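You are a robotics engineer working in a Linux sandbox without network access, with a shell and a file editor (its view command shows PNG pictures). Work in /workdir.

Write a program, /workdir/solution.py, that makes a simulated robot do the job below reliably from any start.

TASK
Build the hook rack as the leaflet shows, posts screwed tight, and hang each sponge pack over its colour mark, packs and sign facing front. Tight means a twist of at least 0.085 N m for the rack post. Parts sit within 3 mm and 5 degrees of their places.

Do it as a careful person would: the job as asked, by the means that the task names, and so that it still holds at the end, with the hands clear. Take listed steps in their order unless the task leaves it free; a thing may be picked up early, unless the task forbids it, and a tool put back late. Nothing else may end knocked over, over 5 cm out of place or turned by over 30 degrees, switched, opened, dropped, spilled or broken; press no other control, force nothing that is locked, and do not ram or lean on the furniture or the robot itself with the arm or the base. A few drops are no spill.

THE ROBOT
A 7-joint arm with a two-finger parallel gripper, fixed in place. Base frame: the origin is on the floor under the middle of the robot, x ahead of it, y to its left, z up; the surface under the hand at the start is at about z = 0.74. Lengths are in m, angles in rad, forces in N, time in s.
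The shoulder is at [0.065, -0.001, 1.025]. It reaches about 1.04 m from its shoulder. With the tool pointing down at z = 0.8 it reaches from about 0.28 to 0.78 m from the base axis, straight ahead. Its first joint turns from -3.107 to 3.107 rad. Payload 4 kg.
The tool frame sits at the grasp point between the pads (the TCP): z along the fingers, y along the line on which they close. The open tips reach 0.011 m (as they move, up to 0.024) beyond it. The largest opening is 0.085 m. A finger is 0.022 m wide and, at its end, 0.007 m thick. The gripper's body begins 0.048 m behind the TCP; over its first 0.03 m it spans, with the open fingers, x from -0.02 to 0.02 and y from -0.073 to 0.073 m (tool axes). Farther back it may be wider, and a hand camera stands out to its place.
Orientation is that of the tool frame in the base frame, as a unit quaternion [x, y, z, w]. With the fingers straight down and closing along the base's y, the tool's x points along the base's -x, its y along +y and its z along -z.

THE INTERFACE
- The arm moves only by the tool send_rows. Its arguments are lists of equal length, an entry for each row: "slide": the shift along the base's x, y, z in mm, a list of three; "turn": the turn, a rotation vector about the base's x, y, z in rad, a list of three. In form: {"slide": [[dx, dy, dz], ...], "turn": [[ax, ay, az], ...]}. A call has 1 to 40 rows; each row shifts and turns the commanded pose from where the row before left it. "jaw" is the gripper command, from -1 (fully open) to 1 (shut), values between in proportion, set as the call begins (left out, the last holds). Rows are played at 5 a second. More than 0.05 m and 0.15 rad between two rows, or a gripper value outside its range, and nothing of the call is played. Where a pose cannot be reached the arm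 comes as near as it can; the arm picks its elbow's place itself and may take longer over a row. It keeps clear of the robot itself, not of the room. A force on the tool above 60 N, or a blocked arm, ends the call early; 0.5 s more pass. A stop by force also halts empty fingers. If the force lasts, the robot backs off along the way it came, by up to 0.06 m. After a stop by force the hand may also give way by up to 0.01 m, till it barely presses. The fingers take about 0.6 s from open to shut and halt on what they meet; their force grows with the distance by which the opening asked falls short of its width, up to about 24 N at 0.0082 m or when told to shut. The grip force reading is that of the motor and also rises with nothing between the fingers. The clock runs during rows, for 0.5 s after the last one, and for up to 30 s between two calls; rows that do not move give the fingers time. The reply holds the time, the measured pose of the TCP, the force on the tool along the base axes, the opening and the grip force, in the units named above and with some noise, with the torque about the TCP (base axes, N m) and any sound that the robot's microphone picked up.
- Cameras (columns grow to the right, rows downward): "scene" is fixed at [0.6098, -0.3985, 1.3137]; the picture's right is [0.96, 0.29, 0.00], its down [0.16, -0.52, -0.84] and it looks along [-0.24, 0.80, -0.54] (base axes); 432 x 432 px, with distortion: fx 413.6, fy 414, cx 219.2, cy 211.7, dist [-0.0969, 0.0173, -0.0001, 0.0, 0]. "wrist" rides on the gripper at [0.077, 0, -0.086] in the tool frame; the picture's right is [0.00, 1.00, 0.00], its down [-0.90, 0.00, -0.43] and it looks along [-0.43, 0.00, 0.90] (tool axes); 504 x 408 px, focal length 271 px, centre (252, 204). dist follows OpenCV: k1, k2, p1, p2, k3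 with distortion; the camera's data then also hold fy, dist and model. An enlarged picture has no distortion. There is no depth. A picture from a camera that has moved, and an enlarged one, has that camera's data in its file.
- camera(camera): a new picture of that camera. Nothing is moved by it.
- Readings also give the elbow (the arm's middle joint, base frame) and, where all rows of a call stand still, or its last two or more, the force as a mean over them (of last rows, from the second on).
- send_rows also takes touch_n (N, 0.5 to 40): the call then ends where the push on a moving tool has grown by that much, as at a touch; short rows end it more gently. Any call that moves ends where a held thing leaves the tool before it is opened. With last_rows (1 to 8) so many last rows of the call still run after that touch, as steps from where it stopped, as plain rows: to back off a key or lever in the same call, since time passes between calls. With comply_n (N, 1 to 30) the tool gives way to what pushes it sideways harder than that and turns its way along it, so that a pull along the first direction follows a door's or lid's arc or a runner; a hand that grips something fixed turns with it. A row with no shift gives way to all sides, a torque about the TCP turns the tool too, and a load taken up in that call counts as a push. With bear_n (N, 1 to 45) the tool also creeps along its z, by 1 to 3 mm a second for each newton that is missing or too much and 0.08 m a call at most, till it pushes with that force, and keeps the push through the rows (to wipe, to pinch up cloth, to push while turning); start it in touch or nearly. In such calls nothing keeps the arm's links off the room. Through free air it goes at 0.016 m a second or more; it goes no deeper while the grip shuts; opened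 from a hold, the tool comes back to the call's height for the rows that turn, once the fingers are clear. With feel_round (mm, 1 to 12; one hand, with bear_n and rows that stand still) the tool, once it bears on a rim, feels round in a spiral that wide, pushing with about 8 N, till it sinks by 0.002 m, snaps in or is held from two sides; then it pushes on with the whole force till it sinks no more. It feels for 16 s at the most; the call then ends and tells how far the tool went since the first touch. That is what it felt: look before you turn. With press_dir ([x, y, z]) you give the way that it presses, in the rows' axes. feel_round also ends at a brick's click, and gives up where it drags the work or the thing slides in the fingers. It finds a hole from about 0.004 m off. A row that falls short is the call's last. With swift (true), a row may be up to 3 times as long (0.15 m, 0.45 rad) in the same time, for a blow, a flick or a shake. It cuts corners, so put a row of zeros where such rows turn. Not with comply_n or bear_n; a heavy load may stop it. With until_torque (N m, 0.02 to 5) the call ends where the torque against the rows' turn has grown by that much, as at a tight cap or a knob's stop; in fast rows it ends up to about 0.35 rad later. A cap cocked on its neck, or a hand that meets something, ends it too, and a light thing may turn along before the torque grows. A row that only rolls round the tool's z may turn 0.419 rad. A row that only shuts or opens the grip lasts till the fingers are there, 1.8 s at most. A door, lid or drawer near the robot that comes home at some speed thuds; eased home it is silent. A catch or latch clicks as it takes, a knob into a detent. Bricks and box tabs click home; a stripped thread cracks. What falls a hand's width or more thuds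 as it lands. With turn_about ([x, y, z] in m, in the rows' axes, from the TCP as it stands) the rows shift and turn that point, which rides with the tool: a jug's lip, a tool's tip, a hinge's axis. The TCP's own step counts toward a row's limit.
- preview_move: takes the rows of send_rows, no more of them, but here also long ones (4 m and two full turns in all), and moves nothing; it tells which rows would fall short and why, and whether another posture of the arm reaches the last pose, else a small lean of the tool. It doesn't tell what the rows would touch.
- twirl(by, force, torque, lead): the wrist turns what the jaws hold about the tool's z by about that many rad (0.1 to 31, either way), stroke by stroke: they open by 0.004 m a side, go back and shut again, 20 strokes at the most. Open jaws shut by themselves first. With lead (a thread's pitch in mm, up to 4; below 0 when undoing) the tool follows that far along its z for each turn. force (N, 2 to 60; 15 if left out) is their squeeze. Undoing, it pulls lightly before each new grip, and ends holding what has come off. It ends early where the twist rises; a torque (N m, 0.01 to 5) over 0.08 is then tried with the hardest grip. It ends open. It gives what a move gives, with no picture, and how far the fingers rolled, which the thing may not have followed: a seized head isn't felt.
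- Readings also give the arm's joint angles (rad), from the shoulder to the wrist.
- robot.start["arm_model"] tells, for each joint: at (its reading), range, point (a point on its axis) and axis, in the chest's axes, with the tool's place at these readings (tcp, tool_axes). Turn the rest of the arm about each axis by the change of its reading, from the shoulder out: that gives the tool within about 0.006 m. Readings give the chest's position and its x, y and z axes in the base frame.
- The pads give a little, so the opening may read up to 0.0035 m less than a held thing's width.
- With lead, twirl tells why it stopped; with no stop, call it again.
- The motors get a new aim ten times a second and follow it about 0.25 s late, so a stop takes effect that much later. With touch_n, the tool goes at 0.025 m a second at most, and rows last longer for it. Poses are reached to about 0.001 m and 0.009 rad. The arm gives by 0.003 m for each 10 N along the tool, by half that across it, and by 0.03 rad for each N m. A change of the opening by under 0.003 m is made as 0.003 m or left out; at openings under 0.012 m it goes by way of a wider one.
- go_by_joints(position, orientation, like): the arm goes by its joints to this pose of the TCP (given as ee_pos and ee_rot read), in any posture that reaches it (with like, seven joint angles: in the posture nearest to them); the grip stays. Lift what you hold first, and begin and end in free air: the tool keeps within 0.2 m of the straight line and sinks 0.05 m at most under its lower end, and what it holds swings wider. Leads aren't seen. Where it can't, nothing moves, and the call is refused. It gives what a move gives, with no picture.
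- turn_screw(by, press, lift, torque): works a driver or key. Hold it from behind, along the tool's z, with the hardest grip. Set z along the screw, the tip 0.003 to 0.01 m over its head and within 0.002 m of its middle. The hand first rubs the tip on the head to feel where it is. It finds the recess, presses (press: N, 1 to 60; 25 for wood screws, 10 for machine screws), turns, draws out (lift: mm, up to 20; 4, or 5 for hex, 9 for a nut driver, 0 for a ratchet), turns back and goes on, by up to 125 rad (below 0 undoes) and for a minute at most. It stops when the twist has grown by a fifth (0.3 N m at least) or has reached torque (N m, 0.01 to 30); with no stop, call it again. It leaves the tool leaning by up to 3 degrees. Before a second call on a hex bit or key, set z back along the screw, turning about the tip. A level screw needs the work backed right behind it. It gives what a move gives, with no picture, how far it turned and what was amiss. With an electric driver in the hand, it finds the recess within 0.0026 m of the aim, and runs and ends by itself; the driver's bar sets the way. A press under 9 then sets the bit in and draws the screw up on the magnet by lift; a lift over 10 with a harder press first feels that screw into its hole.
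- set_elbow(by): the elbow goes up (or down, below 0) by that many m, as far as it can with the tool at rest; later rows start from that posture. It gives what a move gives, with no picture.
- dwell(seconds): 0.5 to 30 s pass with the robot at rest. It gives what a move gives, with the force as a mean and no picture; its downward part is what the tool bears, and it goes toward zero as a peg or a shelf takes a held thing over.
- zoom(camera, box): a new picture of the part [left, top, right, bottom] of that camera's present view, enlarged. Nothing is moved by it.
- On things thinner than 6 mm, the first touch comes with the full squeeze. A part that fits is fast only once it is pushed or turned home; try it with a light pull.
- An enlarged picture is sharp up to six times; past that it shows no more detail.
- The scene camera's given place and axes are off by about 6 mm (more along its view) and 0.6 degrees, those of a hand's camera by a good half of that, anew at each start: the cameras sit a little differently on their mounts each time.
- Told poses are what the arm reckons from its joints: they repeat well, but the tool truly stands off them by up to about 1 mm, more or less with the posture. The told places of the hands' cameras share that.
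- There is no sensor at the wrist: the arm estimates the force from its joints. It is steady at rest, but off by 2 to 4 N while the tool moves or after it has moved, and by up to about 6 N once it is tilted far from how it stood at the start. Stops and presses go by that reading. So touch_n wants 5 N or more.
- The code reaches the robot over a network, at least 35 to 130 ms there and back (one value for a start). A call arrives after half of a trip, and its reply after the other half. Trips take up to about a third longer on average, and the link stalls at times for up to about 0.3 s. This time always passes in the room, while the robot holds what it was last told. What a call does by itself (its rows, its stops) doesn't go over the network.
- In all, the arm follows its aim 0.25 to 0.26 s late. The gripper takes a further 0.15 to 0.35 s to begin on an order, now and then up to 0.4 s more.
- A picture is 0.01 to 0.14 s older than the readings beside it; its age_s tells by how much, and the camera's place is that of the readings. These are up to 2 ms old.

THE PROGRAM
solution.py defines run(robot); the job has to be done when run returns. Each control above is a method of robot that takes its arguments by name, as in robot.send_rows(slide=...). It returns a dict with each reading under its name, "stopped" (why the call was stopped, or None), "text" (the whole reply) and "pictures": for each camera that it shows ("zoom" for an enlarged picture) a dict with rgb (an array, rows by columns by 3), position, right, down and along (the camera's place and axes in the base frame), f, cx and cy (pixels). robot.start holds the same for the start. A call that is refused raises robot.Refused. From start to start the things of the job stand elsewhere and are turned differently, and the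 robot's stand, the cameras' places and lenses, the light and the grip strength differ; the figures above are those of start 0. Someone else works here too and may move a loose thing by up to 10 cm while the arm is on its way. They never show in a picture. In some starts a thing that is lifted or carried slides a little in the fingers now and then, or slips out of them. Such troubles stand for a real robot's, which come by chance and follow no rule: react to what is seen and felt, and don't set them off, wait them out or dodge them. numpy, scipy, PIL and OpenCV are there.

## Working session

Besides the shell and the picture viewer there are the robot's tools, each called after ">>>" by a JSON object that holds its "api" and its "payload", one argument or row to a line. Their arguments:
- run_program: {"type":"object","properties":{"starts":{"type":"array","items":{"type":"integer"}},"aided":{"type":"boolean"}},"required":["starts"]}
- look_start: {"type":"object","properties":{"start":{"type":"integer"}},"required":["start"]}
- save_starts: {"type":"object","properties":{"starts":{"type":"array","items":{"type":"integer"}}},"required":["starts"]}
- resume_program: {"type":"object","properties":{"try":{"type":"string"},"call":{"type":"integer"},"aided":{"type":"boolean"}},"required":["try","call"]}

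Start 0 reads:
time_s: 0.0
ee_pos: [0.147, 0.4359, 1.0242]
ee_rot: [0.001, 1.0, 0.0, -0.001]
contact_force: [0.0, 0.0, 0.0]
torque: [0.0, 0.0, 0.0]
grip_width: 0.0851
grasp_force: 0.2
joint angles: [1.346, 0.346, -0.033, 1.504, 0.01, 1.29, 1.759]
elbow: [0.0971, 0.1379, 1.4209]
chest position: [0.0001, 0.0, 1.0249]
chest axes: [[1.0, 0.0, 0.0], [0.0, 1.0, 0.0], [0.0, 0.0, 1.0]]
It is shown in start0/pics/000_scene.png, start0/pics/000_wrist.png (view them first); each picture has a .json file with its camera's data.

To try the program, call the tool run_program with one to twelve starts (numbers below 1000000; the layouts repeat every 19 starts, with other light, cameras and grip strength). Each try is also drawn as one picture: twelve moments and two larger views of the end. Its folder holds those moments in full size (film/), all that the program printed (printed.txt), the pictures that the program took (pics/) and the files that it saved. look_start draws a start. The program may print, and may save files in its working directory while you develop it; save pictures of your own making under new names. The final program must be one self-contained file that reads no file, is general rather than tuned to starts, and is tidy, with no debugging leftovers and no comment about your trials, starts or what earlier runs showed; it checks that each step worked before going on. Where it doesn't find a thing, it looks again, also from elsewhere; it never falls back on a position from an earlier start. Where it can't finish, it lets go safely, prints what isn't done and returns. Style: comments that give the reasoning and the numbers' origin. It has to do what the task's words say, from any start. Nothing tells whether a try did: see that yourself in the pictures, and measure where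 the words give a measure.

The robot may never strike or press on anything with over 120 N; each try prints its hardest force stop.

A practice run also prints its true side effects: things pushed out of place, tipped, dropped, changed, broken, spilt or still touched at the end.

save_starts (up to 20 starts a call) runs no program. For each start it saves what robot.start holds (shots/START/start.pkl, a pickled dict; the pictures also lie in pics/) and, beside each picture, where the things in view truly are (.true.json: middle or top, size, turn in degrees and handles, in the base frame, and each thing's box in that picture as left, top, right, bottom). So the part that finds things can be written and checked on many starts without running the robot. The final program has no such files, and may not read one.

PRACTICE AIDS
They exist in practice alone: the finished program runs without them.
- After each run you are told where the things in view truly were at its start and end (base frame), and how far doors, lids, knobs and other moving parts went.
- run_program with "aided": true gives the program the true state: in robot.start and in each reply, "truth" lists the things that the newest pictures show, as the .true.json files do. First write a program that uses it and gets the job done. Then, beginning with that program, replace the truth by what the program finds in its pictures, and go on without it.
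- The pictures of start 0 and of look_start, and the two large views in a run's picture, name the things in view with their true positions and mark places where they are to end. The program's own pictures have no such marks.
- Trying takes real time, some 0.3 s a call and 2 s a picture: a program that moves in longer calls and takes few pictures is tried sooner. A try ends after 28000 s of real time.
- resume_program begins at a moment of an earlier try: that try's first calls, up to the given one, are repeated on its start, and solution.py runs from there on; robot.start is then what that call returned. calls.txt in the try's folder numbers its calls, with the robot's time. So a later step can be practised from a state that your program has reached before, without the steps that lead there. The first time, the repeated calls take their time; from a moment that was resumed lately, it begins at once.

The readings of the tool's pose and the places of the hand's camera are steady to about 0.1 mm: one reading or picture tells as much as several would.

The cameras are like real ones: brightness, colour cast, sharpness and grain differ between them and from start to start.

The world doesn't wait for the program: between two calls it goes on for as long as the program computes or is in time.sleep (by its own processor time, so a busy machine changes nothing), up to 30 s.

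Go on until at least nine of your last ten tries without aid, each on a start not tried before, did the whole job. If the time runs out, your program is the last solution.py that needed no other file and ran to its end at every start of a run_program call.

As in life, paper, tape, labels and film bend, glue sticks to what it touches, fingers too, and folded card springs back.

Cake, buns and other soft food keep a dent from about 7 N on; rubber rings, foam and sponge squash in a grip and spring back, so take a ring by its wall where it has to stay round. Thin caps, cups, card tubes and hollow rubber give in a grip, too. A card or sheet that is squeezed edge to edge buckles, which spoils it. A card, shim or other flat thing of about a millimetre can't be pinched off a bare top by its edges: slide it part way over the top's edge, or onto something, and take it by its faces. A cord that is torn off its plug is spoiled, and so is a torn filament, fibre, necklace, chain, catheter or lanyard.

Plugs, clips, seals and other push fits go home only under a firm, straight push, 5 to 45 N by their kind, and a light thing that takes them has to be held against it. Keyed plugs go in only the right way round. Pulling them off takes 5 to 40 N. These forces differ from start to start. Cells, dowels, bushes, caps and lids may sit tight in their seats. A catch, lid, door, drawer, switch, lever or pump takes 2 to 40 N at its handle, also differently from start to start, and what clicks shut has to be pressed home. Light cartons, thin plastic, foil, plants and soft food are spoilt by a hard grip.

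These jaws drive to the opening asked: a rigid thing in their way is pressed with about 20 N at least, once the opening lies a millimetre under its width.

```bash
cd /workdir; ls -laR . | head -50; for f in start0/pics/*.json; do echo $f; cat $f; echo; done; nproc; free -g; python3 -V
```

```text
.:
total 16
drwxr-xr-x  4 agent agent 4096 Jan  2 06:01 .
drwxr-xr-x 22 root  root  4096 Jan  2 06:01 ..
drwxr-xr-x  2 agent agent 4096 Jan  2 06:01 pics
drwxr-xr-x  3 agent agent 4096 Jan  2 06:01 start0

./pics:
total 8
drwxr-xr-x 2 agent agent 4096 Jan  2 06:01 .
drwxr-xr-x 4 agent agent 4096 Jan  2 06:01 ..

./start0:
total 12
drwxr-xr-x 3 agent agent 4096 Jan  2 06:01 .
drwxr-xr-x 4 agent agent 4096 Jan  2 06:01 ..
drwxr-xr-x 2 agent agent 4096 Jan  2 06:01 pics

./start0/pics:
total 596
drwxr-xr-x 2 agent agent   4096 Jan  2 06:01 .
drwxr-xr-x 3 agent agent   4096 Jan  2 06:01 ..
-rw-r--r-- 1 agent agent    273 Jan  1  1970 000_scene.json
-rw-r--r-- 1 agent agent 281099 Jan  1  1970 000_scene.png
-rw-r--r-- 1 agent agent    192 Jan  1  1970 000_wrist.json
-rw-r--r-- 1 agent agent 310044 Jan  1  1970 000_wrist.png
start0/pics/000_scene.json
{"position": [0.6098, -0.3985, 1.3137], "right": [0.9578, 0.2876, 0.0], "down": [0.156, -0.5194, -0.8402], "along": [-0.2416, 0.8047, -0.5423], "f": 413.6, "cx": 219.2, "cy": 211.7, "fy": 414.0, "dist": [-0.0969, 0.0173, -0.0001, 0.0, 0], "model": "radial", "age_s": 0.031}
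start0/pics/000_wrist.json
{"position": [0.071, 0.4367, 1.111], "right": [0.0023, 1.0, 0.0024], "down": [0.9037, -0.003, 0.4282], "along": [0.4282, 0.0013, -0.9037], "f": 271.2, "cx": 252.0, "cy": 204.0, "age_s": 0.052}
2
               total        used        free      shared  buff/cache   available
Mem:               3           0           3           0           0           3
Swap:              0           0           0
Python 3.13.15
```

View /workdir/start0/pics/000_scene.png

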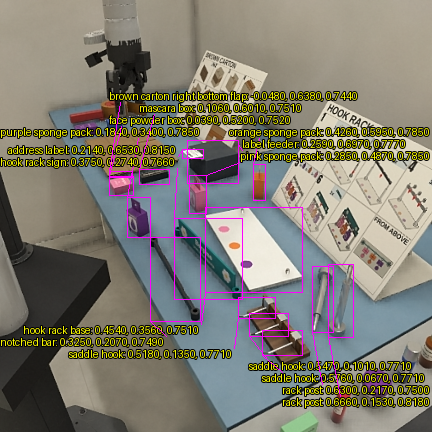

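View /workdir/start0/pics/000_wrist.png

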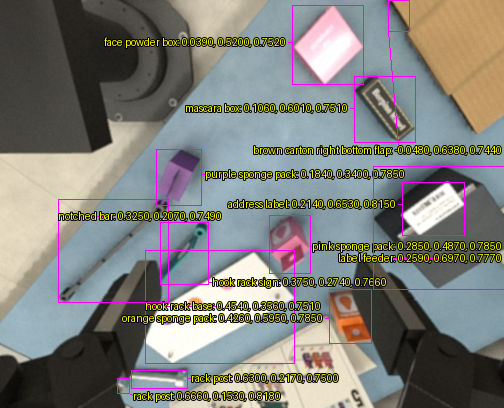

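>>> {"api": "save_starts", "payload": {
  "starts": [0,1,2,3,4,5,6,7,8,9,10,11,12,13,14,15,16,17,18]
}}

```text
shots/0: start.pkl, pics/000_scene.true.json, pics/000_wrist.true.json
shots/1: start.pkl, pics/000_scene.true.json, pics/000_wrist.true.json
shots/2: start.pkl, pics/000_scene.true.json, pics/000_wrist.true.json
shots/3: start.pkl, pics/000_scene.true.json, pics/000_wrist.true.json
shots/4: start.pkl, pics/000_scene.true.json, pics/000_wrist.true.json
shots/5: start.pkl, pics/000_scene.true.json, pics/000_wrist.true.json
shots/6: start.pkl, pics/000_scene.true.json, pics/000_wrist.true.json
shots/7: start.pkl, pics/000_scene.true.json, pics/000_wrist.true.json
shots/8: start.pkl, pics/000_scene.true.json, pics/000_wrist.true.json
shots/9: start.pkl, pics/000_scene.true.json, pics/000_wrist.true.json
shots/10: start.pkl, pics/000_scene.true.json, pics/000_wrist.true.json
shots/11: start.pkl, pics/000_scene.true.json, pics/000_wrist.true.json
shots/12: start.pkl, pics/000_scene.true.json, pics/000_wrist.true.json
shots/13: start.pkl, pics/000_scene.true.json, pics/000_wrist.true.json
shots/14: start.pkl, pics/000_scene.true.json, pics/000_wrist.true.json
shots/15: start.pkl, pics/000_scene.true.json, pics/000_wrist.true.json
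shots/16: start.pkl, pics/000_scene.true.json, pics/000_wrist.true.json
shots/17: start.pkl, pics/000_scene.true.json, pics/000_wrist.true.json
shots/18: start.pkl, pics/000_scene.true.json, pics/000_wrist.true.json
```

```bash
cd /workdir; ls -R shots/0; cat shots/0/pics/000_scene.true.json; echo; cat shots/0/pics/000_wrist.true.json; python3 -c "
import pickle
d=pickle.load(open('shots/0/start.pkl','rb'))
for k,v in d.items():
    if k=='pictures':
        for c,p in v.items(): print(c,{a:(b if a!='rgb' else b.shape) for a,b in p.items()})
    else: print(k,v)
"; pip list 2>/dev/null
```

```text
shots/0:
pics
start.pkl

shots/0/pics:
000_scene.json
000_scene.png
000_scene.true.json
000_wrist.json
000_wrist.png
000_wrist.true.json
{"time_s": 0.0, "things": [{"name": "hook rack base", "centre": [0.454, 0.356, 0.751], "size": [0.29, 0.12, 0.022], "yaw": -54.0, "tilt": 0, "foot_top_z": [0.74, 0.762], "box": [205, 207, 302, 292]}, {"name": "notched bar", "centre": [0.325, 0.207, 0.749], "size": [0.268, 0.017, 0.018], "yaw": -48.0, "tilt": 0, "foot_top_z": [0.74, 0.758], "box": [150, 237, 200, 321]}, {"name": "saddle hook", "centre": [0.518, 0.135, 0.771], "size": [0.016, 0.071, 0.022], "yaw": -49.0, "tilt": 3, "foot_top_z": [0.758, 0.783], "box": [238, 297, 275, 318]}, {"name": "saddle hook", "centre": [0.547, 0.101, 0.771], "size": [0.016, 0.071, 0.022], "yaw": -49.0, "tilt": 3, "foot_top_z": [0.758, 0.783], "box": [249, 313, 288, 336]}, {"name": "saddle hook", "centre": [0.576, 0.067, 0.771], "size": [0.016, 0.071, 0.022], "yaw": -49.0, "tilt": 3, "foot_top_z": [0.758, 0.783], "box": [262, 330, 302, 355]}, {"name": "pink sponge pack", "centre": [0.285, 0.487, 0.785], "size": [0.044, 0.03, 0.09], "yaw": -48.0, "tilt": 0, "foot_top_z": [0.74, 0.83], "box": [189, 175, 206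, 213]}, {"name": "orange sponge pack", "centre": [0.426, 0.595, 0.785], "size": [0.044, 0.03, 0.09], "yaw": -80.0, "tilt": 0, "foot_top_z": [0.74, 0.83], "box": [253, 164, 265, 200]}, {"name": "purple sponge pack", "centre": [0.184, 0.34, 0.785], "size": [0.044, 0.03, 0.09], "yaw": -29.0, "tilt": 0, "foot_top_z": [0.74, 0.83], "box": [127, 197, 150, 237]}, {"name": "hook rack sign", "centre": [0.375, 0.274, 0.766], "size": [0.268, 0.017, 0.052], "yaw": -41.0, "tilt": 0, "foot_top_z": [0.74, 0.792], "box": [174, 218, 242, 299]}, {"name": "rack post", "centre": [0.63, 0.217, 0.75], "size": [0.03, 0.03, 0.157], "yaw": -93.0, "tilt": 94, "foot_top_z": [0.729, 0.771], "box": [312, 266, 333, 332]}, {"name": "rack post", "centre": [0.666, 0.153, 0.818], "size": [0.03, 0.03, 0.157], "yaw": 148.0, "tilt": 0, "foot_top_z": [0.74, 0.897], "box": [328, 264, 353, 337]}, {"name": "face powder box", "centre": [0.039, 0.52, 0.752], "size": [0.054, 0.054, 0.024], "yaw": -45.0, "tilt": 0, "foot_top_z": [0.74, 0.764], "box": [109, 176, 133, 195]}, {"name": "address label", "centre": [0.214, 0.653, 0.815], "size": [0.06, 0.04, 0.0], "yaw": -45.0, "tilt": 0, "foot_top_z": [0.815, 0.816], "box": [182, 149, 203, 158]}, {"name": "mascara box", "centre": [0.106, 0.601, 0.751], "size": [0.024, 0.085, 0.022], "yaw": -45.0, "tilt": 0, "foot_top_z": [0.74, 0.762], "box": [139, 169, 169, 184]}, {"name": "label feeder", "centre": [0.259, 0.697, 0.777], "size": [0.12, 0.118, 0.075], "yaw": -45.0, "tilt": 0, "foot_top_z": [0.74, 0.815], "box": [187, 140, 238, 183]}, {"name": "brown carton right bottom flap", "centre": [-0.048, 0.638, 0.744], "handles": [[-0.083, 0.635, 0.743]], "moves": "turns", "axis": [-0.71, 0.71, -0.03], "pivot": [-0.022, 0.663, 0.744], "now": -0.0, "shut_open": [90.0, 0.0], "box":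 [109, 171, 132, 177]}]}
{"time_s": 0.0, "things": [{"name": "hook rack base", "centre": [0.454, 0.356, 0.751], "size": [0.29, 0.12, 0.022], "yaw": -54.0, "tilt": 0, "foot_top_z": [0.74, 0.762], "box": [145, 250, 294, 363]}, {"name": "notched bar", "centre": [0.325, 0.207, 0.749], "size": [0.268, 0.017, 0.018], "yaw": -48.0, "tilt": 0, "foot_top_z": [0.74, 0.758], "box": [58, 199, 168, 302]}, {"name": "saddle hook", "centre": [0.518, 0.135, 0.771], "size": [0.016, 0.071, 0.022], "yaw": -49.0, "tilt": 3, "foot_top_z": [0.758, 0.783]}, {"name": "saddle hook", "centre": [0.547, 0.101, 0.771], "size": [0.016, 0.071, 0.022], "yaw": -49.0, "tilt": 3, "foot_top_z": [0.758, 0.783]}, {"name": "saddle hook", "centre": [0.576, 0.067, 0.771], "size": [0.016, 0.071, 0.022], "yaw": -49.0, "tilt": 3, "foot_top_z": [0.758, 0.783]}, {"name": "pink sponge pack", "centre": [0.285, 0.487, 0.785], "size": [0.044, 0.03, 0.09], "yaw": -48.0, "tilt": 0, "foot_top_z": [0.74, 0.83], "box": [269, 215, 310, 273]}, {"name": "orange sponge pack", "centre": [0.426, 0.595, 0.785], "size": [0.044, 0.03, 0.09], "yaw": -80.0, "tilt": 0, "foot_top_z": [0.74, 0.83], "box": [329, 289, 371, 343]}, {"name": "purple sponge pack", "centre": [0.184, 0.34, 0.785], "size": [0.044, 0.03, 0.09], "yaw": -29.0, "tilt": 0, "foot_top_z": [0.74, 0.83], "box": [156, 149, 201, 205]}, {"name": "hook rack sign", "centre": [0.375, 0.274, 0.766], "size": [0.268, 0.017, 0.052], "yaw": -41.0, "tilt": 0, "foot_top_z": [0.74, 0.792], "box": [160, 222, 208, 284]}, {"name": "rack post", "centre": [0.63, 0.217, 0.75], "size": [0.03, 0.03, 0.157], "yaw": -93.0, "tilt": 94, "foot_top_z": [0.729, 0.771], "box": [131, 370, 187, 388]}, {"name": "rack post", "centre": [0.666, 0.153, 0.818], "size": [0.03, 0.03, 0.157], "yaw": 148.0, "tilt":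 0, "foot_top_z": [0.74, 0.897], "box": [117, 378, 129, 393]}, {"name": "face powder box", "centre": [0.039, 0.52, 0.752], "size": [0.054, 0.054, 0.024], "yaw": -45.0, "tilt": 0, "foot_top_z": [0.74, 0.764], "box": [292, 5, 363, 84]}, {"name": "address label", "centre": [0.214, 0.653, 0.815], "size": [0.06, 0.04, 0.0], "yaw": -45.0, "tilt": 0, "foot_top_z": [0.815, 0.816], "box": [402, 182, 464, 235]}, {"name": "mascara box", "centre": [0.106, 0.601, 0.751], "size": [0.024, 0.085, 0.022], "yaw": -45.0, "tilt": 0, "foot_top_z": [0.74, 0.762], "box": [354, 76, 415, 142]}, {"name": "label feeder", "centre": [0.259, 0.697, 0.777], "size": [0.12, 0.118, 0.075], "yaw": -45.0, "tilt": 0, "foot_top_z": [0.74, 0.815], "box": [373, 166, 504, 289]}, {"name": "brown carton right bottom flap", "centre": [-0.048, 0.638, 0.744], "handles": [[-0.083, 0.635, 0.743]], "moves": "turns", "axis": [-0.71, 0.71, -0.03], "pivot": [-0.022, 0.663, 0.744], "now": -0.0, "shut_open": [90.0, 0.0], "box": [388, 0, 409, 31]}]}stopped None
text time_s: 0.0
ee_pos: [0.147, 0.4359, 1.0242]
ee_rot: [0.001, 1.0, 0.0, -0.001]
contact_force: [0.0, 0.0, 0.0]
torque: [0.0, 0.0, 0.0]
grip_width: 0.0851
grasp_force: 0.2
joint angles: [1.346, 0.346, -0.033, 1.504, 0.01, 1.29, 1.759]
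elbow: [0.0971, 0.1379, 1.4209]
chest position: [0.0001, 0.0, 1.0249]
chest axes: [[1.0, 0.0, 0.0], [0.0, 1.0, 0.0], [0.0, 0.0, 1.0]]
time_s 0.0
ee_pos [0.147, 0.4359, 1.0242]
ee_rot [0.001, 1.0, 0.0, -0.001]
contact_force [0.0, 0.0, 0.0]
torque [0.0, 0.0, 0.0]
grip_width 0.0851
grasp_force 0.2
joint angles [1.346, 0.346, -0.033, 1.504, 0.01, 1.29, 1.759]
elbow [0.0971, 0.1379, 1.4209]
chest position [0.0001, 0.0, 1.0249]
chest axes [[1.0, 0.0, 0.0], [0.0, 1.0, 0.0], [0.0, 0.0, 1.0]]
scene {'position': array([ 0.6098, -0.3985,  1.3137]), 'right': array([0.9578, 0.2876, 0.    ]), 'down': array([ 0.156 , -0.5194, -0.8402]), 'along': array([-0.2416,  0.8047, -0.5423]), 'f': 413.6, 'cx': 219.2, 'cy': 211.7, 'fy': 414.0, 'dist': array([-0.0969,  0.0173, -0.0001,  0.    ,  0.    ]), 'model': 'radial', 'age_s': 0.031, 'rgb': (432, 432, 3)}
wrist {'position': array([0.071 , 0.4367, 1.111 ]), 'right': array([0.0023, 1.    , 0.0024]), 'down': array([ 0.9037, -0.003 ,  0.4282]), 'along': array([ 0.4282,  0.0013, -0.9037]), 'f': 271.2, 'cx': 252.0, 'cy': 204.0, 'age_s': 0.052, 'rgb': (408, 504, 3)}
arm_model {'at': [1.34565, 0.34645, -0.03386, 1.505, 0.01047, 1.2898, 1.75929], 'range': [[-3.05433, 3.05433], [-2.19911, 2.19911], [-3.05433, 3.05433], [0.03491, 2.53073], [-3.05433, 3.05433], [-2.04204, 2.04204], [-3.05433, 3.05433]], 'point': [[0.06, 0.0, -0.1284], [0.0652, -0.0012, 0.0], [0.0874, 0.067, 0.1979], [0.0971, 0.1378, 0.3958], [0.1286, 0.3358, 0.3382], [0.1477, 0.4358, 0.3089], [0.1473, 0.4359, 0.1415]], 'axis': [[0.0, 0.0, 1.0], [-0.9748, 0.2232, 0.0], [-0.0758, -0.3309, -0.9406], [-0.9813, 0.192, 0.0115], [-0.1814, -0.9437, 0.2767], [-0.9819, 0.1892, 0.0015], [0.0013, -0.0008, 1.0]], 'slides': [False, False, False, False, False, False, False], 'tcp': [0.1471, 0.436, -0.0006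], 'tool_axes': [[-1.0, 0.0017, 0.0013], [0.0017, 1.0, 0.0008], [-0.0013, 0.0008, -1.0]]}
```

```bash
cd /workdir; mkdir -p tools view; cat > tools/mont.py <<'E'
import sys, cv2, numpy as np
def mont(files, cols, out, scale=1.0, label=True):
    ims=[cv2.imread(f) if isinstance(f,str) else f for f in files]
    ims=[cv2.resize(i,None,fx=scale,fy=scale,interpolation=cv2.INTER_CUBIC if scale>1 else cv2.INTER_AREA) for i in ims]
    h=max(i.shape[0] for i in ims); w=max(i.shape[1] for i in ims)
    rows=(len(ims)+cols-1)//cols
    M=np.zeros((rows*h,cols*w,3),np.uint8)
    for k,i in enumerate(ims):
        r,c=divmod(k,cols); M[r*h:r*h+i.shape[0],c*w:c*w+i.shape[1]]=i
        if label and isinstance(files[k],str):
            cv2.putText(M,'/'.join(files[k].split('/')[-3:]),(c*w+3,r*h+12),0,0.4,(0,255,255),1)
    cv2.imwrite(out,M)
if __name__=='__main__':
    mont(sys.argv[4:],int(sys.argv[2]),sys.argv[1],float(sys.argv[3]))
E
python3 tools/mont.py view/a.png 4 1 shots/{0,1,2,3,4,5,6,7,8,9,10,11}/pics/000_scene.png
python3 - <<'E'
import json,pickle
for s in range(19):
    d=pickle.load(open(f'shots/{s}/start.pkl','rb'))
    print(s,d['ee_pos'],d['ee_rot'],d['pictures']['scene']['position'],d['pictures']['scene']['rgb'].shape,d['pictures']['wrist']['rgb'].shape,d['pictures']['wrist']['f'])
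    T=json.load(open(f'shots/{s}/pics/000_scene.true.json'))['things']
    for t in T:
        if any(k in t['name'] for k in ['rack','hook','bar','sponge']): print('   ',t['name'],t['centre'],t['size'] if s<3 else '',t['yaw'],t['tilt'])
E
```

```text
0 [0.147, 0.4359, 1.0242] [0.001, 1.0, 0.0, -0.001] [ 0.6098 -0.3985  1.3137] (432, 432, 3) (408, 504, 3) 271.2
    hook rack base [0.454, 0.356, 0.751] [0.29, 0.12, 0.022] -54.0 0
    notched bar [0.325, 0.207, 0.749] [0.268, 0.017, 0.018] -48.0 0
    saddle hook [0.518, 0.135, 0.771] [0.016, 0.071, 0.022] -49.0 3
    saddle hook [0.547, 0.101, 0.771] [0.016, 0.071, 0.022] -49.0 3
    saddle hook [0.576, 0.067, 0.771] [0.016, 0.071, 0.022] -49.0 3
    pink sponge pack [0.285, 0.487, 0.785] [0.044, 0.03, 0.09] -48.0 0
    orange sponge pack [0.426, 0.595, 0.785] [0.044, 0.03, 0.09] -80.0 0
    purple sponge pack [0.184, 0.34, 0.785] [0.044, 0.03, 0.09] -29.0 0
    hook rack sign [0.375, 0.274, 0.766] [0.268, 0.017, 0.052] -41.0 0
    rack post [0.63, 0.217, 0.75] [0.03, 0.03, 0.157] -93.0 94
    rack post [0.666, 0.153, 0.818] [0.03, 0.03, 0.157] 148.0 0
1 [0.3862, 0.2773, 1.0795] [-0.001, 1.0, -0.001, -0.001] [0.1613 0.0795 2.0845] (432, 432, 3) (408, 504, 3) 271.2
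    hook rack base [0.542, 0.308, 0.751] [0.29, 0.12, 0.022] 126.0 0
    notched bar [0.367, 0.169, 0.749] [0.268, 0.017, 0.018] -37.0 0
    saddle hook [0.567, 0.018, 0.771] [0.016, 0.071, 0.022] -22.0 3
    saddle hook [0.608, 0.001, 0.771] [0.016, 0.071, 0.022] -22.0 3
    saddle hook [0.65, -0.016, 0.771] [0.016, 0.071, 0.022] -22.0 3
    pink sponge pack [0.309, 0.378, 0.785] [0.044, 0.03, 0.09] -41.0 0
    orange sponge pack [0.326, 0.466, 0.785] [0.044, 0.03, 0.09] -81.0 0
    purple sponge pack [0.236, 0.346, 0.785] [0.044, 0.03, 0.09] -4.0 0
    hook rack sign [0.431, 0.227, 0.766] [0.268, 0.017, 0.052] -50.0 0
    rack post [0.72, 0.2, 0.818] [0.03, 0.03, 0.157] 125.0 0
    rack post [0.773, 0.133, 0.75] [0.03, 0.03, 0.157] 39.0 94
2 [0.1621, 0.4692, 1.0017] [0.0, 1.0, 0.0, 0.0] [0.4704 0.0212 1.6733] (432, 432, 3) (408, 504, 3) 271.2
    hook rack base [0.539, 0.392, 0.751] [0.29, 0.12, 0.022] -46.0 0
    notched bar [0.413, 0.293, 0.749] [0.268, 0.017, 0.018] 137.0 0
    saddle hook [0.561, 0.106, 0.771] [0.016, 0.071, 0.022] -56.0 3
    saddle hook [0.586, 0.068, 0.771] [0.016, 0.071, 0.022] -56.0 3
    saddle hook [0.611, 0.031, 0.771] [0.016, 0.071, 0.022] -56.0 3
    pink sponge pack [0.324, 0.472, 0.785] [0.044, 0.03, 0.09] -37.0 0
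    orange sponge pack [0.397, 0.577, 0.785] [0.044, 0.03, 0.09] -42.0 0
    purple sponge pack [0.303, 0.551, 0.785] [0.044, 0.03, 0.09] -36.0 0
    hook rack sign [0.505, 0.277, 0.766] [0.268, 0.017, 0.052] -43.0 0
    rack post [0.671, 0.259, 0.818] [0.03, 0.03, 0.157] 110.0 0
    rack post [0.746, 0.222, 0.818] [0.03, 0.03, 0.157] 114.0 0
3 [0.4561, 0.0541, 1.0658] [-0.001, 1.0, 0.0, -0.001] [0.0849 0.2974 1.6798] (432, 432, 3) (408, 504, 3) 271.2
    hook rack base [0.455, 0.364, 0.751]  -48.0 0
    notched bar [0.318, 0.21, 0.749]  -36.0 0
    saddle hook [0.46, 0.072, 0.771]  -53.0 3
    saddle hook [0.487, 0.037, 0.771]  -53.0 3
    saddle hook [0.523, -0.012, 0.761]  7.0 6
    pink sponge pack [0.2, 0.439, 0.785]  -20.0 0
    orange sponge pack [0.239, 0.5, 0.785]  -76.0 0
    purple sponge pack [0.171, 0.368, 0.785]  155.0 0
    hook rack sign [0.372, 0.295, 0.766]  -41.0 0
    rack post [0.584, 0.18, 0.818]  130.0 0
    rack post [0.674, 0.171, 0.818]  110.0 0
    hook holder [0.504, 0.05, 0.76]  -53.0 0
4 [0.4361, 0.146, 1.0145] [0.0, 1.0, 0.0, 0.0] [0.095  0.4738 1.6964] (432, 432, 3) (408, 504, 3) 271.2
    hook rack base [0.438, 0.414, 0.751]  -62.0 0
    notched bar [0.326, 0.189, 0.749]  144.0 0
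    saddle hook [0.495, 0.164, 0.771]  -27.0 3
    saddle hook [0.535, 0.144, 0.771]  -27.0 3
    saddle hook [0.575, 0.123, 0.771]  -27.0 3
    pink sponge pack [0.205, 0.46, 0.785]  -62.0 0
    orange sponge pack [0.319, 0.592, 0.785]  -52.0 0
    purple sponge pack [0.147, 0.418, 0.785]  -38.0 0
    hook rack sign [0.359, 0.295, 0.766]  -47.0 0
    rack post [0.652, 0.315, 0.818]  141.0 0
    rack post [0.601, 0.236, 0.818]  148.0 0
    hook holder [0.545, 0.163, 0.76]  -27.0 0
5 [0.4675, 0.1993, 0.978] [0.0, 1.0, 0.0, 0.0] [0.1613 0.4138 1.7045] (432, 432, 3) (408, 504, 3) 271.2
    hook rack base [0.465, 0.463, 0.751]  -55.0 0
    notched bar [0.494, 0.606, 0.749]  -48.0 0
    saddle hook [0.538, 0.224, 0.771]  -19.0 3
    saddle hook [0.581, 0.21, 0.771]  -19.0 3
    saddle hook [0.623, 0.196, 0.771]  -19.0 3
    pink sponge pack [0.25, 0.587, 0.785]  -64.0 0
    orange sponge pack [0.342, 0.674, 0.785]  152.0 0
    purple sponge pack [0.176, 0.486, 0.785]  -164.0 0
    hook rack sign [0.388, 0.355, 0.766]  -40.0 0
    rack post [0.688, 0.347, 0.818]  100.0 0
    rack post [0.69, 0.267, 0.818]  155.0 0
    hook holder [0.588, 0.231, 0.76]  -19.0 0
6 [0.4769, 0.2024, 0.9918] [0.0, 1.0, 0.0, 0.001] [0.4042 0.0098 1.744 ] (432, 432, 3) (408, 504, 3) 271.2
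    hook rack base [0.519, 0.291, 0.751]  -46.0 0
    notched bar [0.498, 0.072, 0.749]  -47.0 0
    saddle hook [0.609, 0.058, 0.771]  -41.0 3
    saddle hook [0.642, 0.028, 0.771]  -41.0 3
    saddle hook [0.676, -0.002, 0.771]  -41.0 3
    pink sponge pack [0.318, 0.404, 0.785]  -51.0 0
    orange sponge pack [0.418, 0.522, 0.785]  -75.0 0
    purple sponge pack [0.256, 0.37, 0.785]  -21.0 0
    hook rack sign [0.431, 0.225, 0.766]  136.0 0
    rack post [0.74, 0.159, 0.75]  -7.0 94
    rack post [0.75, 0.12, 0.75]  4.0 94
    hook holder [0.657, 0.044, 0.76]  -41.0 0
    hook rack leaflet [0.717, 0.454, 0.873]  -40.0 0
7 [0.2912, 0.4431, 0.9914] [0.0, 1.0, 0.0, 0.0] [0.4115 0.0798 1.721 ] (432, 432, 3) (408, 504, 3) 271.2
    hook rack base [0.464, 0.445, 0.751]  -41.0 0
    notched bar [0.364, 0.364, 0.749]  -31.0 0
    saddle hook [0.366, 0.153, 0.771]  -47.0 3
    saddle hook [0.396, 0.12, 0.771]  -47.0 3
    saddle hook [0.426, 0.087, 0.771]  -47.0 3
    pink sponge pack [0.169, 0.4, 0.785]  -47.0 0
    orange sponge pack [0.342, 0.603, 0.785]  34.0 0
    purple sponge pack [0.196, 0.449, 0.785]  156.0 0
    hook rack sign [0.332, 0.297, 0.766]  -45.0 0
    rack post [0.638, 0.287, 0.818]  135.0 0
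    rack post [0.558, 0.246, 0.818]  125.0 0
    hook holder [0.412, 0.135, 0.76]  -47.0 0
    hook rack leaflet [0.657, 0.57, 0.873]  -46.0 0
8 [0.452, 0.0848, 1.0873] [0.0, 1.0, 0.0, 0.0] [0.3283 0.1812 1.7498] (432, 432, 3) (408, 504, 3) 271.2
    hook rack base [0.468, 0.451, 0.751]  -48.0 0
    notched bar [0.433, 0.191, 0.749]  131.0 0
    saddle hook [0.54, 0.224, 0.771]  -45.0 3
    saddle hook [0.572, 0.192, 0.771]  -45.0 3
    saddle hook [0.604, 0.16, 0.771]  -45.0 3
    pink sponge pack [0.32, 0.584, 0.785]  -69.0 0
    orange sponge pack [0.341, 0.65, 0.785]  -59.0 0
    purple sponge pack [0.219, 0.492, 0.785]  -47.0 0
    hook rack sign [0.346, 0.371, 0.766]  -44.0 0
    rack post [0.649, 0.32, 0.75]  -76.0 94
    rack post [0.701, 0.28, 0.75]  -11.0 94
    hook holder [0.588, 0.207, 0.76]  -45.0 0
9 [0.3666, 0.2774, 1.042] [0.001, 1.0, 0.0, 0.0] [ 0.4834 -0.0309  1.696 ] (432, 432, 3) (408, 504, 3) 271.2
    hook rack base [0.448, 0.327, 0.751]  -41.0 0
    notched bar [0.431, 0.11, 0.749]  136.0 0
    saddle hook [0.569, 0.155, 0.771]  -44.0 3
    saddle hook [0.601, 0.124, 0.771]  -44.0 3
    saddle hook [0.633, 0.093, 0.771]  -44.0 3
    pink sponge pack [0.289, 0.448, 0.785]  -49.0 0
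    orange sponge pack [0.327, 0.579, 0.785]  -48.0 0
    purple sponge pack [0.268, 0.244, 0.785]  -58.0 0
    hook rack sign [0.411, 0.217, 0.766]  -44.0 0
    rack post [0.619, 0.225, 0.818]  131.0 0
    rack post [0.738, 0.211, 0.818]  121.0 0
    hook rack leaflet [0.622, 0.47, 0.873]  -36.0 0
    hook holder [0.616, 0.139, 0.76]  -44.0 0
10 [0.3402, 0.297, 1.0486] [0.0, 1.0, 0.0, 0.0] [ 0.4573 -0.1     1.644 ] (432, 432, 3) (408, 504, 3) 271.2
    hook rack base [0.528, 0.302, 0.751]  117.0 0
    notched bar [0.494, 0.037, 0.749]  128.0 0
    saddle hook [0.604, 0.07, 0.771]  -40.0 3
    saddle hook [0.639, 0.041, 0.771]  -40.0 3
    saddle hook [0.674, 0.012, 0.771]  -40.0 3
    pink sponge pack [0.347, 0.426, 0.785]  -8.0 0
    orange sponge pack [0.431, 0.494, 0.785]  -53.0 0
    purple sponge pack [0.209, 0.303, 0.785]  -11.0 0
    hook rack sign [0.45, 0.202, 0.766]  -45.0 0
    rack post [0.7, 0.167, 0.818]  107.0 0
    rack post [0.761, 0.221, 0.818]  112.0 0
11 [0.47, -0.0726, 1.0376] [0.0, 1.0, 0.0, 0.0] [0.0991 0.3103 1.7348] (432, 432, 3) (408, 504, 3) 271.2
    hook rack base [0.483, 0.44, 0.751]  -43.0 0
    notched bar [0.337, 0.328, 0.749]  -41.0 0
    saddle hook [0.496, 0.176, 0.771]  -27.0 3
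    saddle hook [0.536, 0.156, 0.771]  -27.0 3
    saddle hook [0.576, 0.136, 0.771]  -27.0 3
    pink sponge pack [0.293, 0.547, 0.785]  -10.0 0
    orange sponge pack [0.321, 0.653, 0.785]  -22.0 0
    purple sponge pack [0.216, 0.5, 0.785]  -21.0 0
    hook rack sign [0.382, 0.376, 0.766]  129.0 0
    rack post [0.671, 0.342, 0.75]  30.0 94
    rack post [0.75, 0.278, 0.75]  -126.0 94
    hook holder [0.546, 0.175, 0.76]  -27.0 0
12 [0.2176, 0.4273, 0.9774] [0.0, 1.0, 0.001, 0.0] [ 0.5722 -0.0527  1.6895] (432, 432, 3) (408, 504, 3) 271.2
    hook rack base [0.512, 0.354, 0.751]  -51.0 0
    notched bar [0.375, 0.237, 0.749]  -37.0 0
    saddle hook [0.515, 0.07, 0.771]  -20.0 3
    saddle hook [0.557, 0.055, 0.771]  -20.0 3
    saddle hook [0.6, 0.04, 0.771]  -20.0 3
    pink sponge pack [0.309, 0.504, 0.785]  -62.0 0
    orange sponge pack [0.501, 0.586, 0.785]  -31.0 0
    purple sponge pack [0.225, 0.367, 0.785]  -22.0 0
    hook rack sign [0.435, 0.272, 0.766]  -47.0 0
    rack post [0.72, 0.234, 0.75]  49.0 94
    rack post [0.788, 0.175, 0.818]  97.0 0
13 [0.4356, 0.3251, 1.0479] [-0.001, 1.0, 0.0, 0.001] [ 0.4562 -0.0124  1.7174] (432, 432, 3) (408, 504, 3) 271.2
    hook rack base [0.518, 0.343, 0.751]  -52.0 0
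    notched bar [0.414, 0.141, 0.749]  -45.0 0
    saddle hook [0.55, 0.099, 0.771]  -48.0 3
    saddle hook [0.58, 0.065, 0.771]  -48.0 3
    saddle hook [0.611, 0.032, 0.771]  -48.0 3
    pink sponge pack [0.326, 0.475, 0.785]  87.0 0
    orange sponge pack [0.454, 0.582, 0.785]  -67.0 0
    purple sponge pack [0.244, 0.335, 0.785]  -33.0 0
    hook rack sign [0.371, 0.327, 0.766]  135.0 0
    rack post [0.687, 0.216, 0.75]  33.0 94
    rack post [0.805, 0.191, 0.818]  115.0 0
    hook holder [0.596, 0.08, 0.76]  -48.0 0
    hook rack leaflet [0.719, 0.574, 0.873]  -52.0 0
14 [0.4579, -0.0411, 1.0415] [0.0, 1.0, 0.0, 0.0] [ 0.4811 -0.0248  2.0251] (432, 432, 3) (408, 504, 3) 271.2
    hook rack base [0.626, 0.375, 0.751]  -44.0 0
    notched bar [0.534, 0.127, 0.749]  -43.0 0
    saddle hook [0.662, 0.13, 0.771]  -55.0 3
    saddle hook [0.688, 0.094, 0.771]  -55.0 3
    saddle hook [0.714, 0.057, 0.771]  -55.0 3
    pink sponge pack [0.411, 0.284, 0.785]  -47.0 0
    orange sponge pack [0.45, 0.471, 0.785]  70.0 0
    purple sponge pack [0.29, 0.433, 0.785]  -35.0 0
    hook rack sign [0.464, 0.319, 0.766]  139.0 0
    rack post [0.811, 0.274, 0.818]  167.0 0
    rack post [0.774, 0.189, 0.818]  119.0 0
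    hook holder [0.706, 0.106, 0.76]  -55.0 0
15 [0.2527, 0.3843, 0.9828] [0.0, 1.0, 0.0, 0.0] [0.254  0.0831 1.7431] (432, 432, 3) (408, 504, 3) 271.2
    hook rack base [0.513, 0.345, 0.751]  -39.0 0
    notched bar [0.371, 0.213, 0.749]  -37.0 0
    saddle hook [0.538, 0.082, 0.771]  -58.0 3
    saddle hook [0.562, 0.043, 0.771]  -58.0 3
    saddle hook [0.585, 0.005, 0.771]  -58.0 3
    pink sponge pack [0.33, 0.461, 0.785]  -64.0 0
    orange sponge pack [0.372, 0.556, 0.785]  102.0 0
    purple sponge pack [0.25, 0.363, 0.785]  -53.0 0
    hook rack sign [0.418, 0.283, 0.766]  -43.0 0
    rack post [0.733, 0.289, 0.818]  113.0 0
    rack post [0.708, 0.126, 0.818]  158.0 0
16 [0.4366, 0.3218, 1.0732] [0.0, 1.0, 0.001, 0.001] [0.2301 0.1069 1.6966] (432, 432, 3) (408, 504, 3) 271.2
    hook rack base [0.507, 0.474, 0.751]  159.0 0
    notched bar [0.404, 0.304, 0.749]  131.0 0
    saddle hook [0.554, 0.207, 0.771]  -46.0 3
    saddle hook [0.585, 0.174, 0.771]  -46.0 3
    saddle hook [0.616, 0.142, 0.771]  -46.0 3
    pink sponge pack [0.329, 0.574, 0.785]  18.0 0
    orange sponge pack [0.352, 0.653, 0.785]  -20.0 0
    purple sponge pack [0.19, 0.494, 0.785]  -41.0 0
    hook rack sign [0.403, 0.378, 0.766]  -44.0 0
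    rack post [0.629, 0.284, 0.818]  158.0 0
    rack post [0.713, 0.303, 0.75]  98.0 94
    hook holder [0.6, 0.189, 0.76]  -46.0 0
17 [0.3576, 0.4131, 0.9776] [0.0, 1.0, 0.0, 0.0] [ 0.3138 -0.1206  1.9941] (432, 432, 3) (408, 504, 3) 271.2
    hook rack base [0.494, 0.395, 0.751]  -35.0 0
    notched bar [0.331, 0.287, 0.749]  -44.0 0
    saddle hook [0.492, 0.178, 0.746]  -135.0 90
    saddle hook [0.558, 0.117, 0.771]  -54.0 3
    saddle hook [0.584, 0.08, 0.771]  -54.0 3
    pink sponge pack [0.297, 0.489, 0.785]  -37.0 0
    orange sponge pack [0.333, 0.54, 0.785]  -65.0 0
    purple sponge pack [0.184, 0.398, 0.785]  -48.0 0
    hook rack sign [0.405, 0.3, 0.766]  -45.0 0
    rack post [0.699, 0.293, 0.818]  105.0 0
    rack post [0.677, 0.225, 0.75]  171.0 94
    hook rack leaflet [0.696, 0.571, 0.873]  -29.0 0
    hook holder [0.575, 0.13, 0.76]  -54.0 0
18 [0.3844, 0.3169, 1.0067] [0.0, 1.0, 0.0, 0.0] [0.3049 0.0549 2.0395] (432, 432, 3) (408, 504, 3) 271.2
    hook rack base [0.504, 0.406, 0.751]  -47.0 0
    notched bar [0.334, 0.268, 0.749]  -54.0 0
    saddle hook [0.537, 0.143, 0.755]  -17.0 18
    saddle hook [0.589, 0.135, 0.771]  -32.0 3
    saddle hook [0.627, 0.111, 0.771]  -32.0 3
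    pink sponge pack [0.29, 0.498, 0.785]  174.0 0
    orange sponge pack [0.391, 0.592, 0.785]  -73.0 0
    purple sponge pack [0.192, 0.4, 0.785]  -24.0 0
    hook rack sign [0.448, 0.31, 0.766]  -51.0 0
    rack post [0.642, 0.273, 0.818]  143.0 0
    rack post [0.771, 0.28, 0.818]  110.0 0
    hook holder [0.601, 0.153, 0.76]  -32.0 0
```

View /workdir/view/a.png

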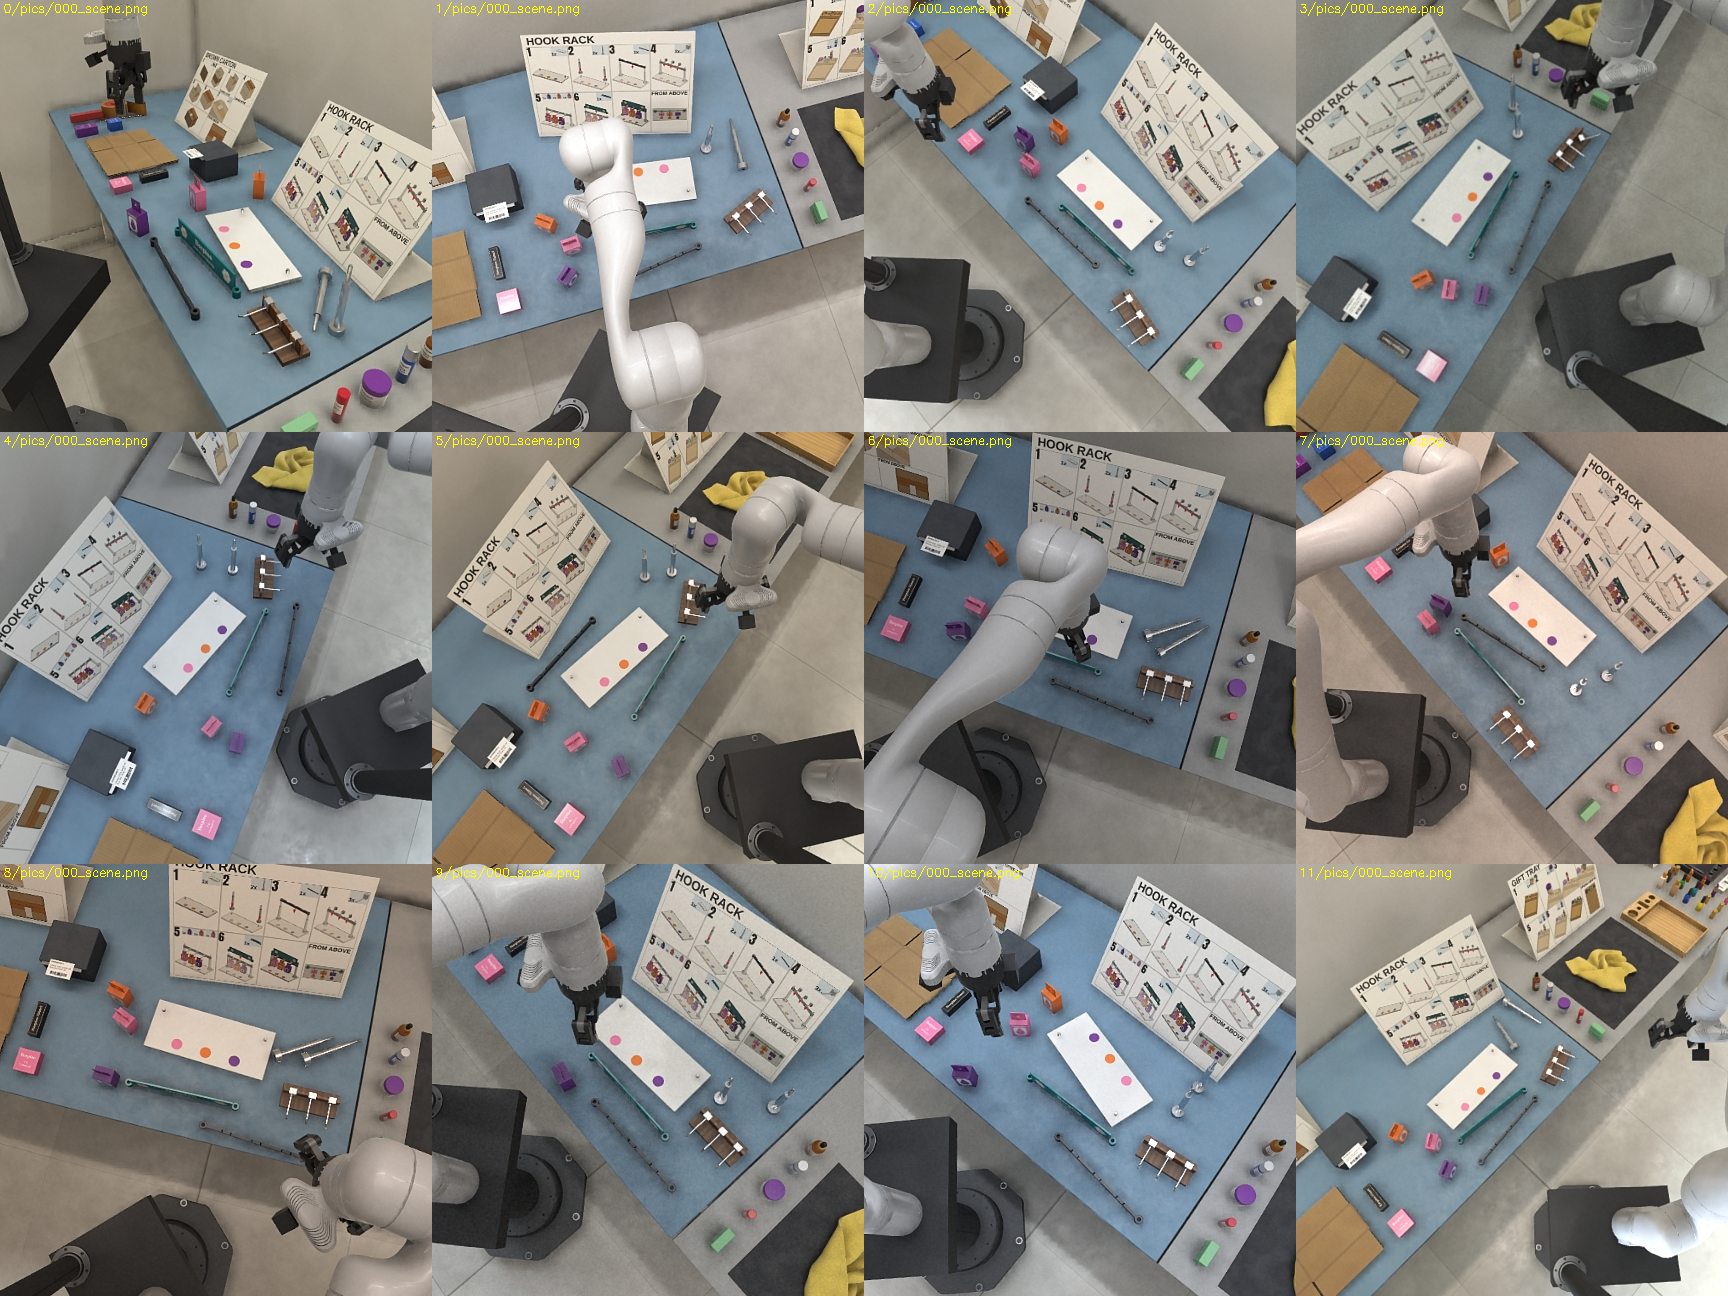

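```bash
cd /workdir; cat > tools/explib.py <<'E'
import numpy as np, cv2, pickle, time
from scipy.spatial.transform import Rotation as Rot
def Rz(a): return Rot.from_rotvec([0,0,a]).as_matrix()
DOWN=np.array([[-1.,0,0],[0,1,0],[0,0,-1]])
CAMP=np.array([0.077,0,-0.086]); CAMA=np.array([-0.428,0,0.9037])
def toolR(yaw,pitch=0.0):
    # yaw: direction in which the camera looks (horizontal part); pitch>0 tips the fingers toward it
    return Rz(yaw)@Rot.from_rotvec([0,-pitch,0]).as_matrix()@DOWN
class Arm:
    def __init__(s,robot):
        s.r=robot; s.take(robot.start); s.p=s.mp.copy(); s.R=s.mR.copy(); s.n=0
    def take(s,o):
        s.o=o; s.mp=np.array(o['ee_pos']); s.mR=Rot.from_quat(o['ee_rot']).as_matrix(); return o
    def go(s,p,R=None,step=0.045,rstep=0.14,**kw):
        p=np.array(p,float); R=s.R if R is None else R
        d=p-s.p; rv=Rot.from_matrix(R@s.R.T).as_rotvec()
        n=max(1,int(np.ceil(max(np.linalg.norm(d)/step,np.linalg.norm(rv)/rstep))))
        left=n
        while left:
            k=min(40,left); left-=k
            t=time.time()
            o=s.take(s.r.send_rows(slide=[list(d/n*1000)]*k,turn=[list(rv/n)]*k,**kw))
        s.p=p; s.R=R
        print('go',np.round(p,4),'->',s.mp,'rot err',np.round(Rot.from_matrix(R@s.mR.T).as_rotvec(),3),o['stopped'],list(o.get('pictures',{})),'t',o['time_s'],round(time.time()-t,2),o['joint angles'])
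        return o
    def look(s,tgt,dist,yaw,pitch=0.0):
        R=toolR(yaw,pitch); p=np.array(tgt)-R@CAMA*dist-R@CAMP
        return s.go(p,R)
    def save(s,name,pic):
        cv2.imwrite(name+'.png',pic['rgb'][:,:,::-1]); pickle.dump(dict(pic=pic,mp=s.mp,mR=s.mR,truth=s.o.get('truth')),open(name+'.pkl','wb'))
    def shot(s,name,cam='wrist',box=None):
        t=time.time()
        o=s.r.camera(camera=cam) if box is None else s.r.zoom(camera=cam,box=box)
        pic=o['pictures'][cam if box is None else 'zoom']
        s.save(name,pic); print(name,pic['rgb'].shape,pic['f'],pic['cx'],pic['cy'],round(time.time()-t,2),o.get('time_s'))
        return pic
E
cat tools/explib.py > solution.py; cat >> solution.py <<'E'
def run(robot):
    a=Arm(robot)
    print(dir(robot))
    T=robot.start['truth']
    print(T if not isinstance(T,list) else [t['name'] for t in T])
    yaw=np.radians(45)
    o=a.go([0.3,0.3,1.05],toolR(yaw))
    print(o['text'])
    a.shot('over')
    a.look([0.66,0.50,0.87],0.30,yaw,np.radians(35))
    a.shot('leaf')
    for i,(x,y) in enumerate([(0,40),(168,40),(336,40),(0,190),(168,190),(336,190)]):
        a.shot(f'leafz{i}',box=[x,y,x+168,y+170])
    a.go([0.3,0.3,1.05],toolR(yaw))
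    a.look([0.454,0.356,0.755],0.25,yaw); a.shot('base')
    a.look([0.547,0.101,0.77],0.22,yaw); a.shot('hooks'); a.shot('hooksz',box=[168,136,336,272])
    a.look([0.547,0.101,0.77],0.22,yaw-np.radians(80),np.radians(30)); a.shot('hooks2'); a.shot('hooks2z',box=[168,136,336,272])
    a.go([0.3,0.2,1.05],toolR(yaw))
    a.look([0.35,0.24,0.76],0.25,yaw); a.shot('bars')
    a.shot('barsz0',box=[40,136,208,272]);a.shot('barsz1',box=[168,136,336,272]);a.shot('barsz2',box=[300,136,468,272])
    a.look([0.65,0.19,0.80],0.28,yaw,np.radians(20)); a.shot('posts');a.shot('postsz',box=[150,100,354,304])
    a.go([0.3,0.3,1.05],toolR(yaw))
    a.look([0.285,0.487,0.785],0.25,yaw,np.radians(20)); a.shot('pack');a.shot('packz',box=[168,136,336,272])
E
```

```text
(no output)
```

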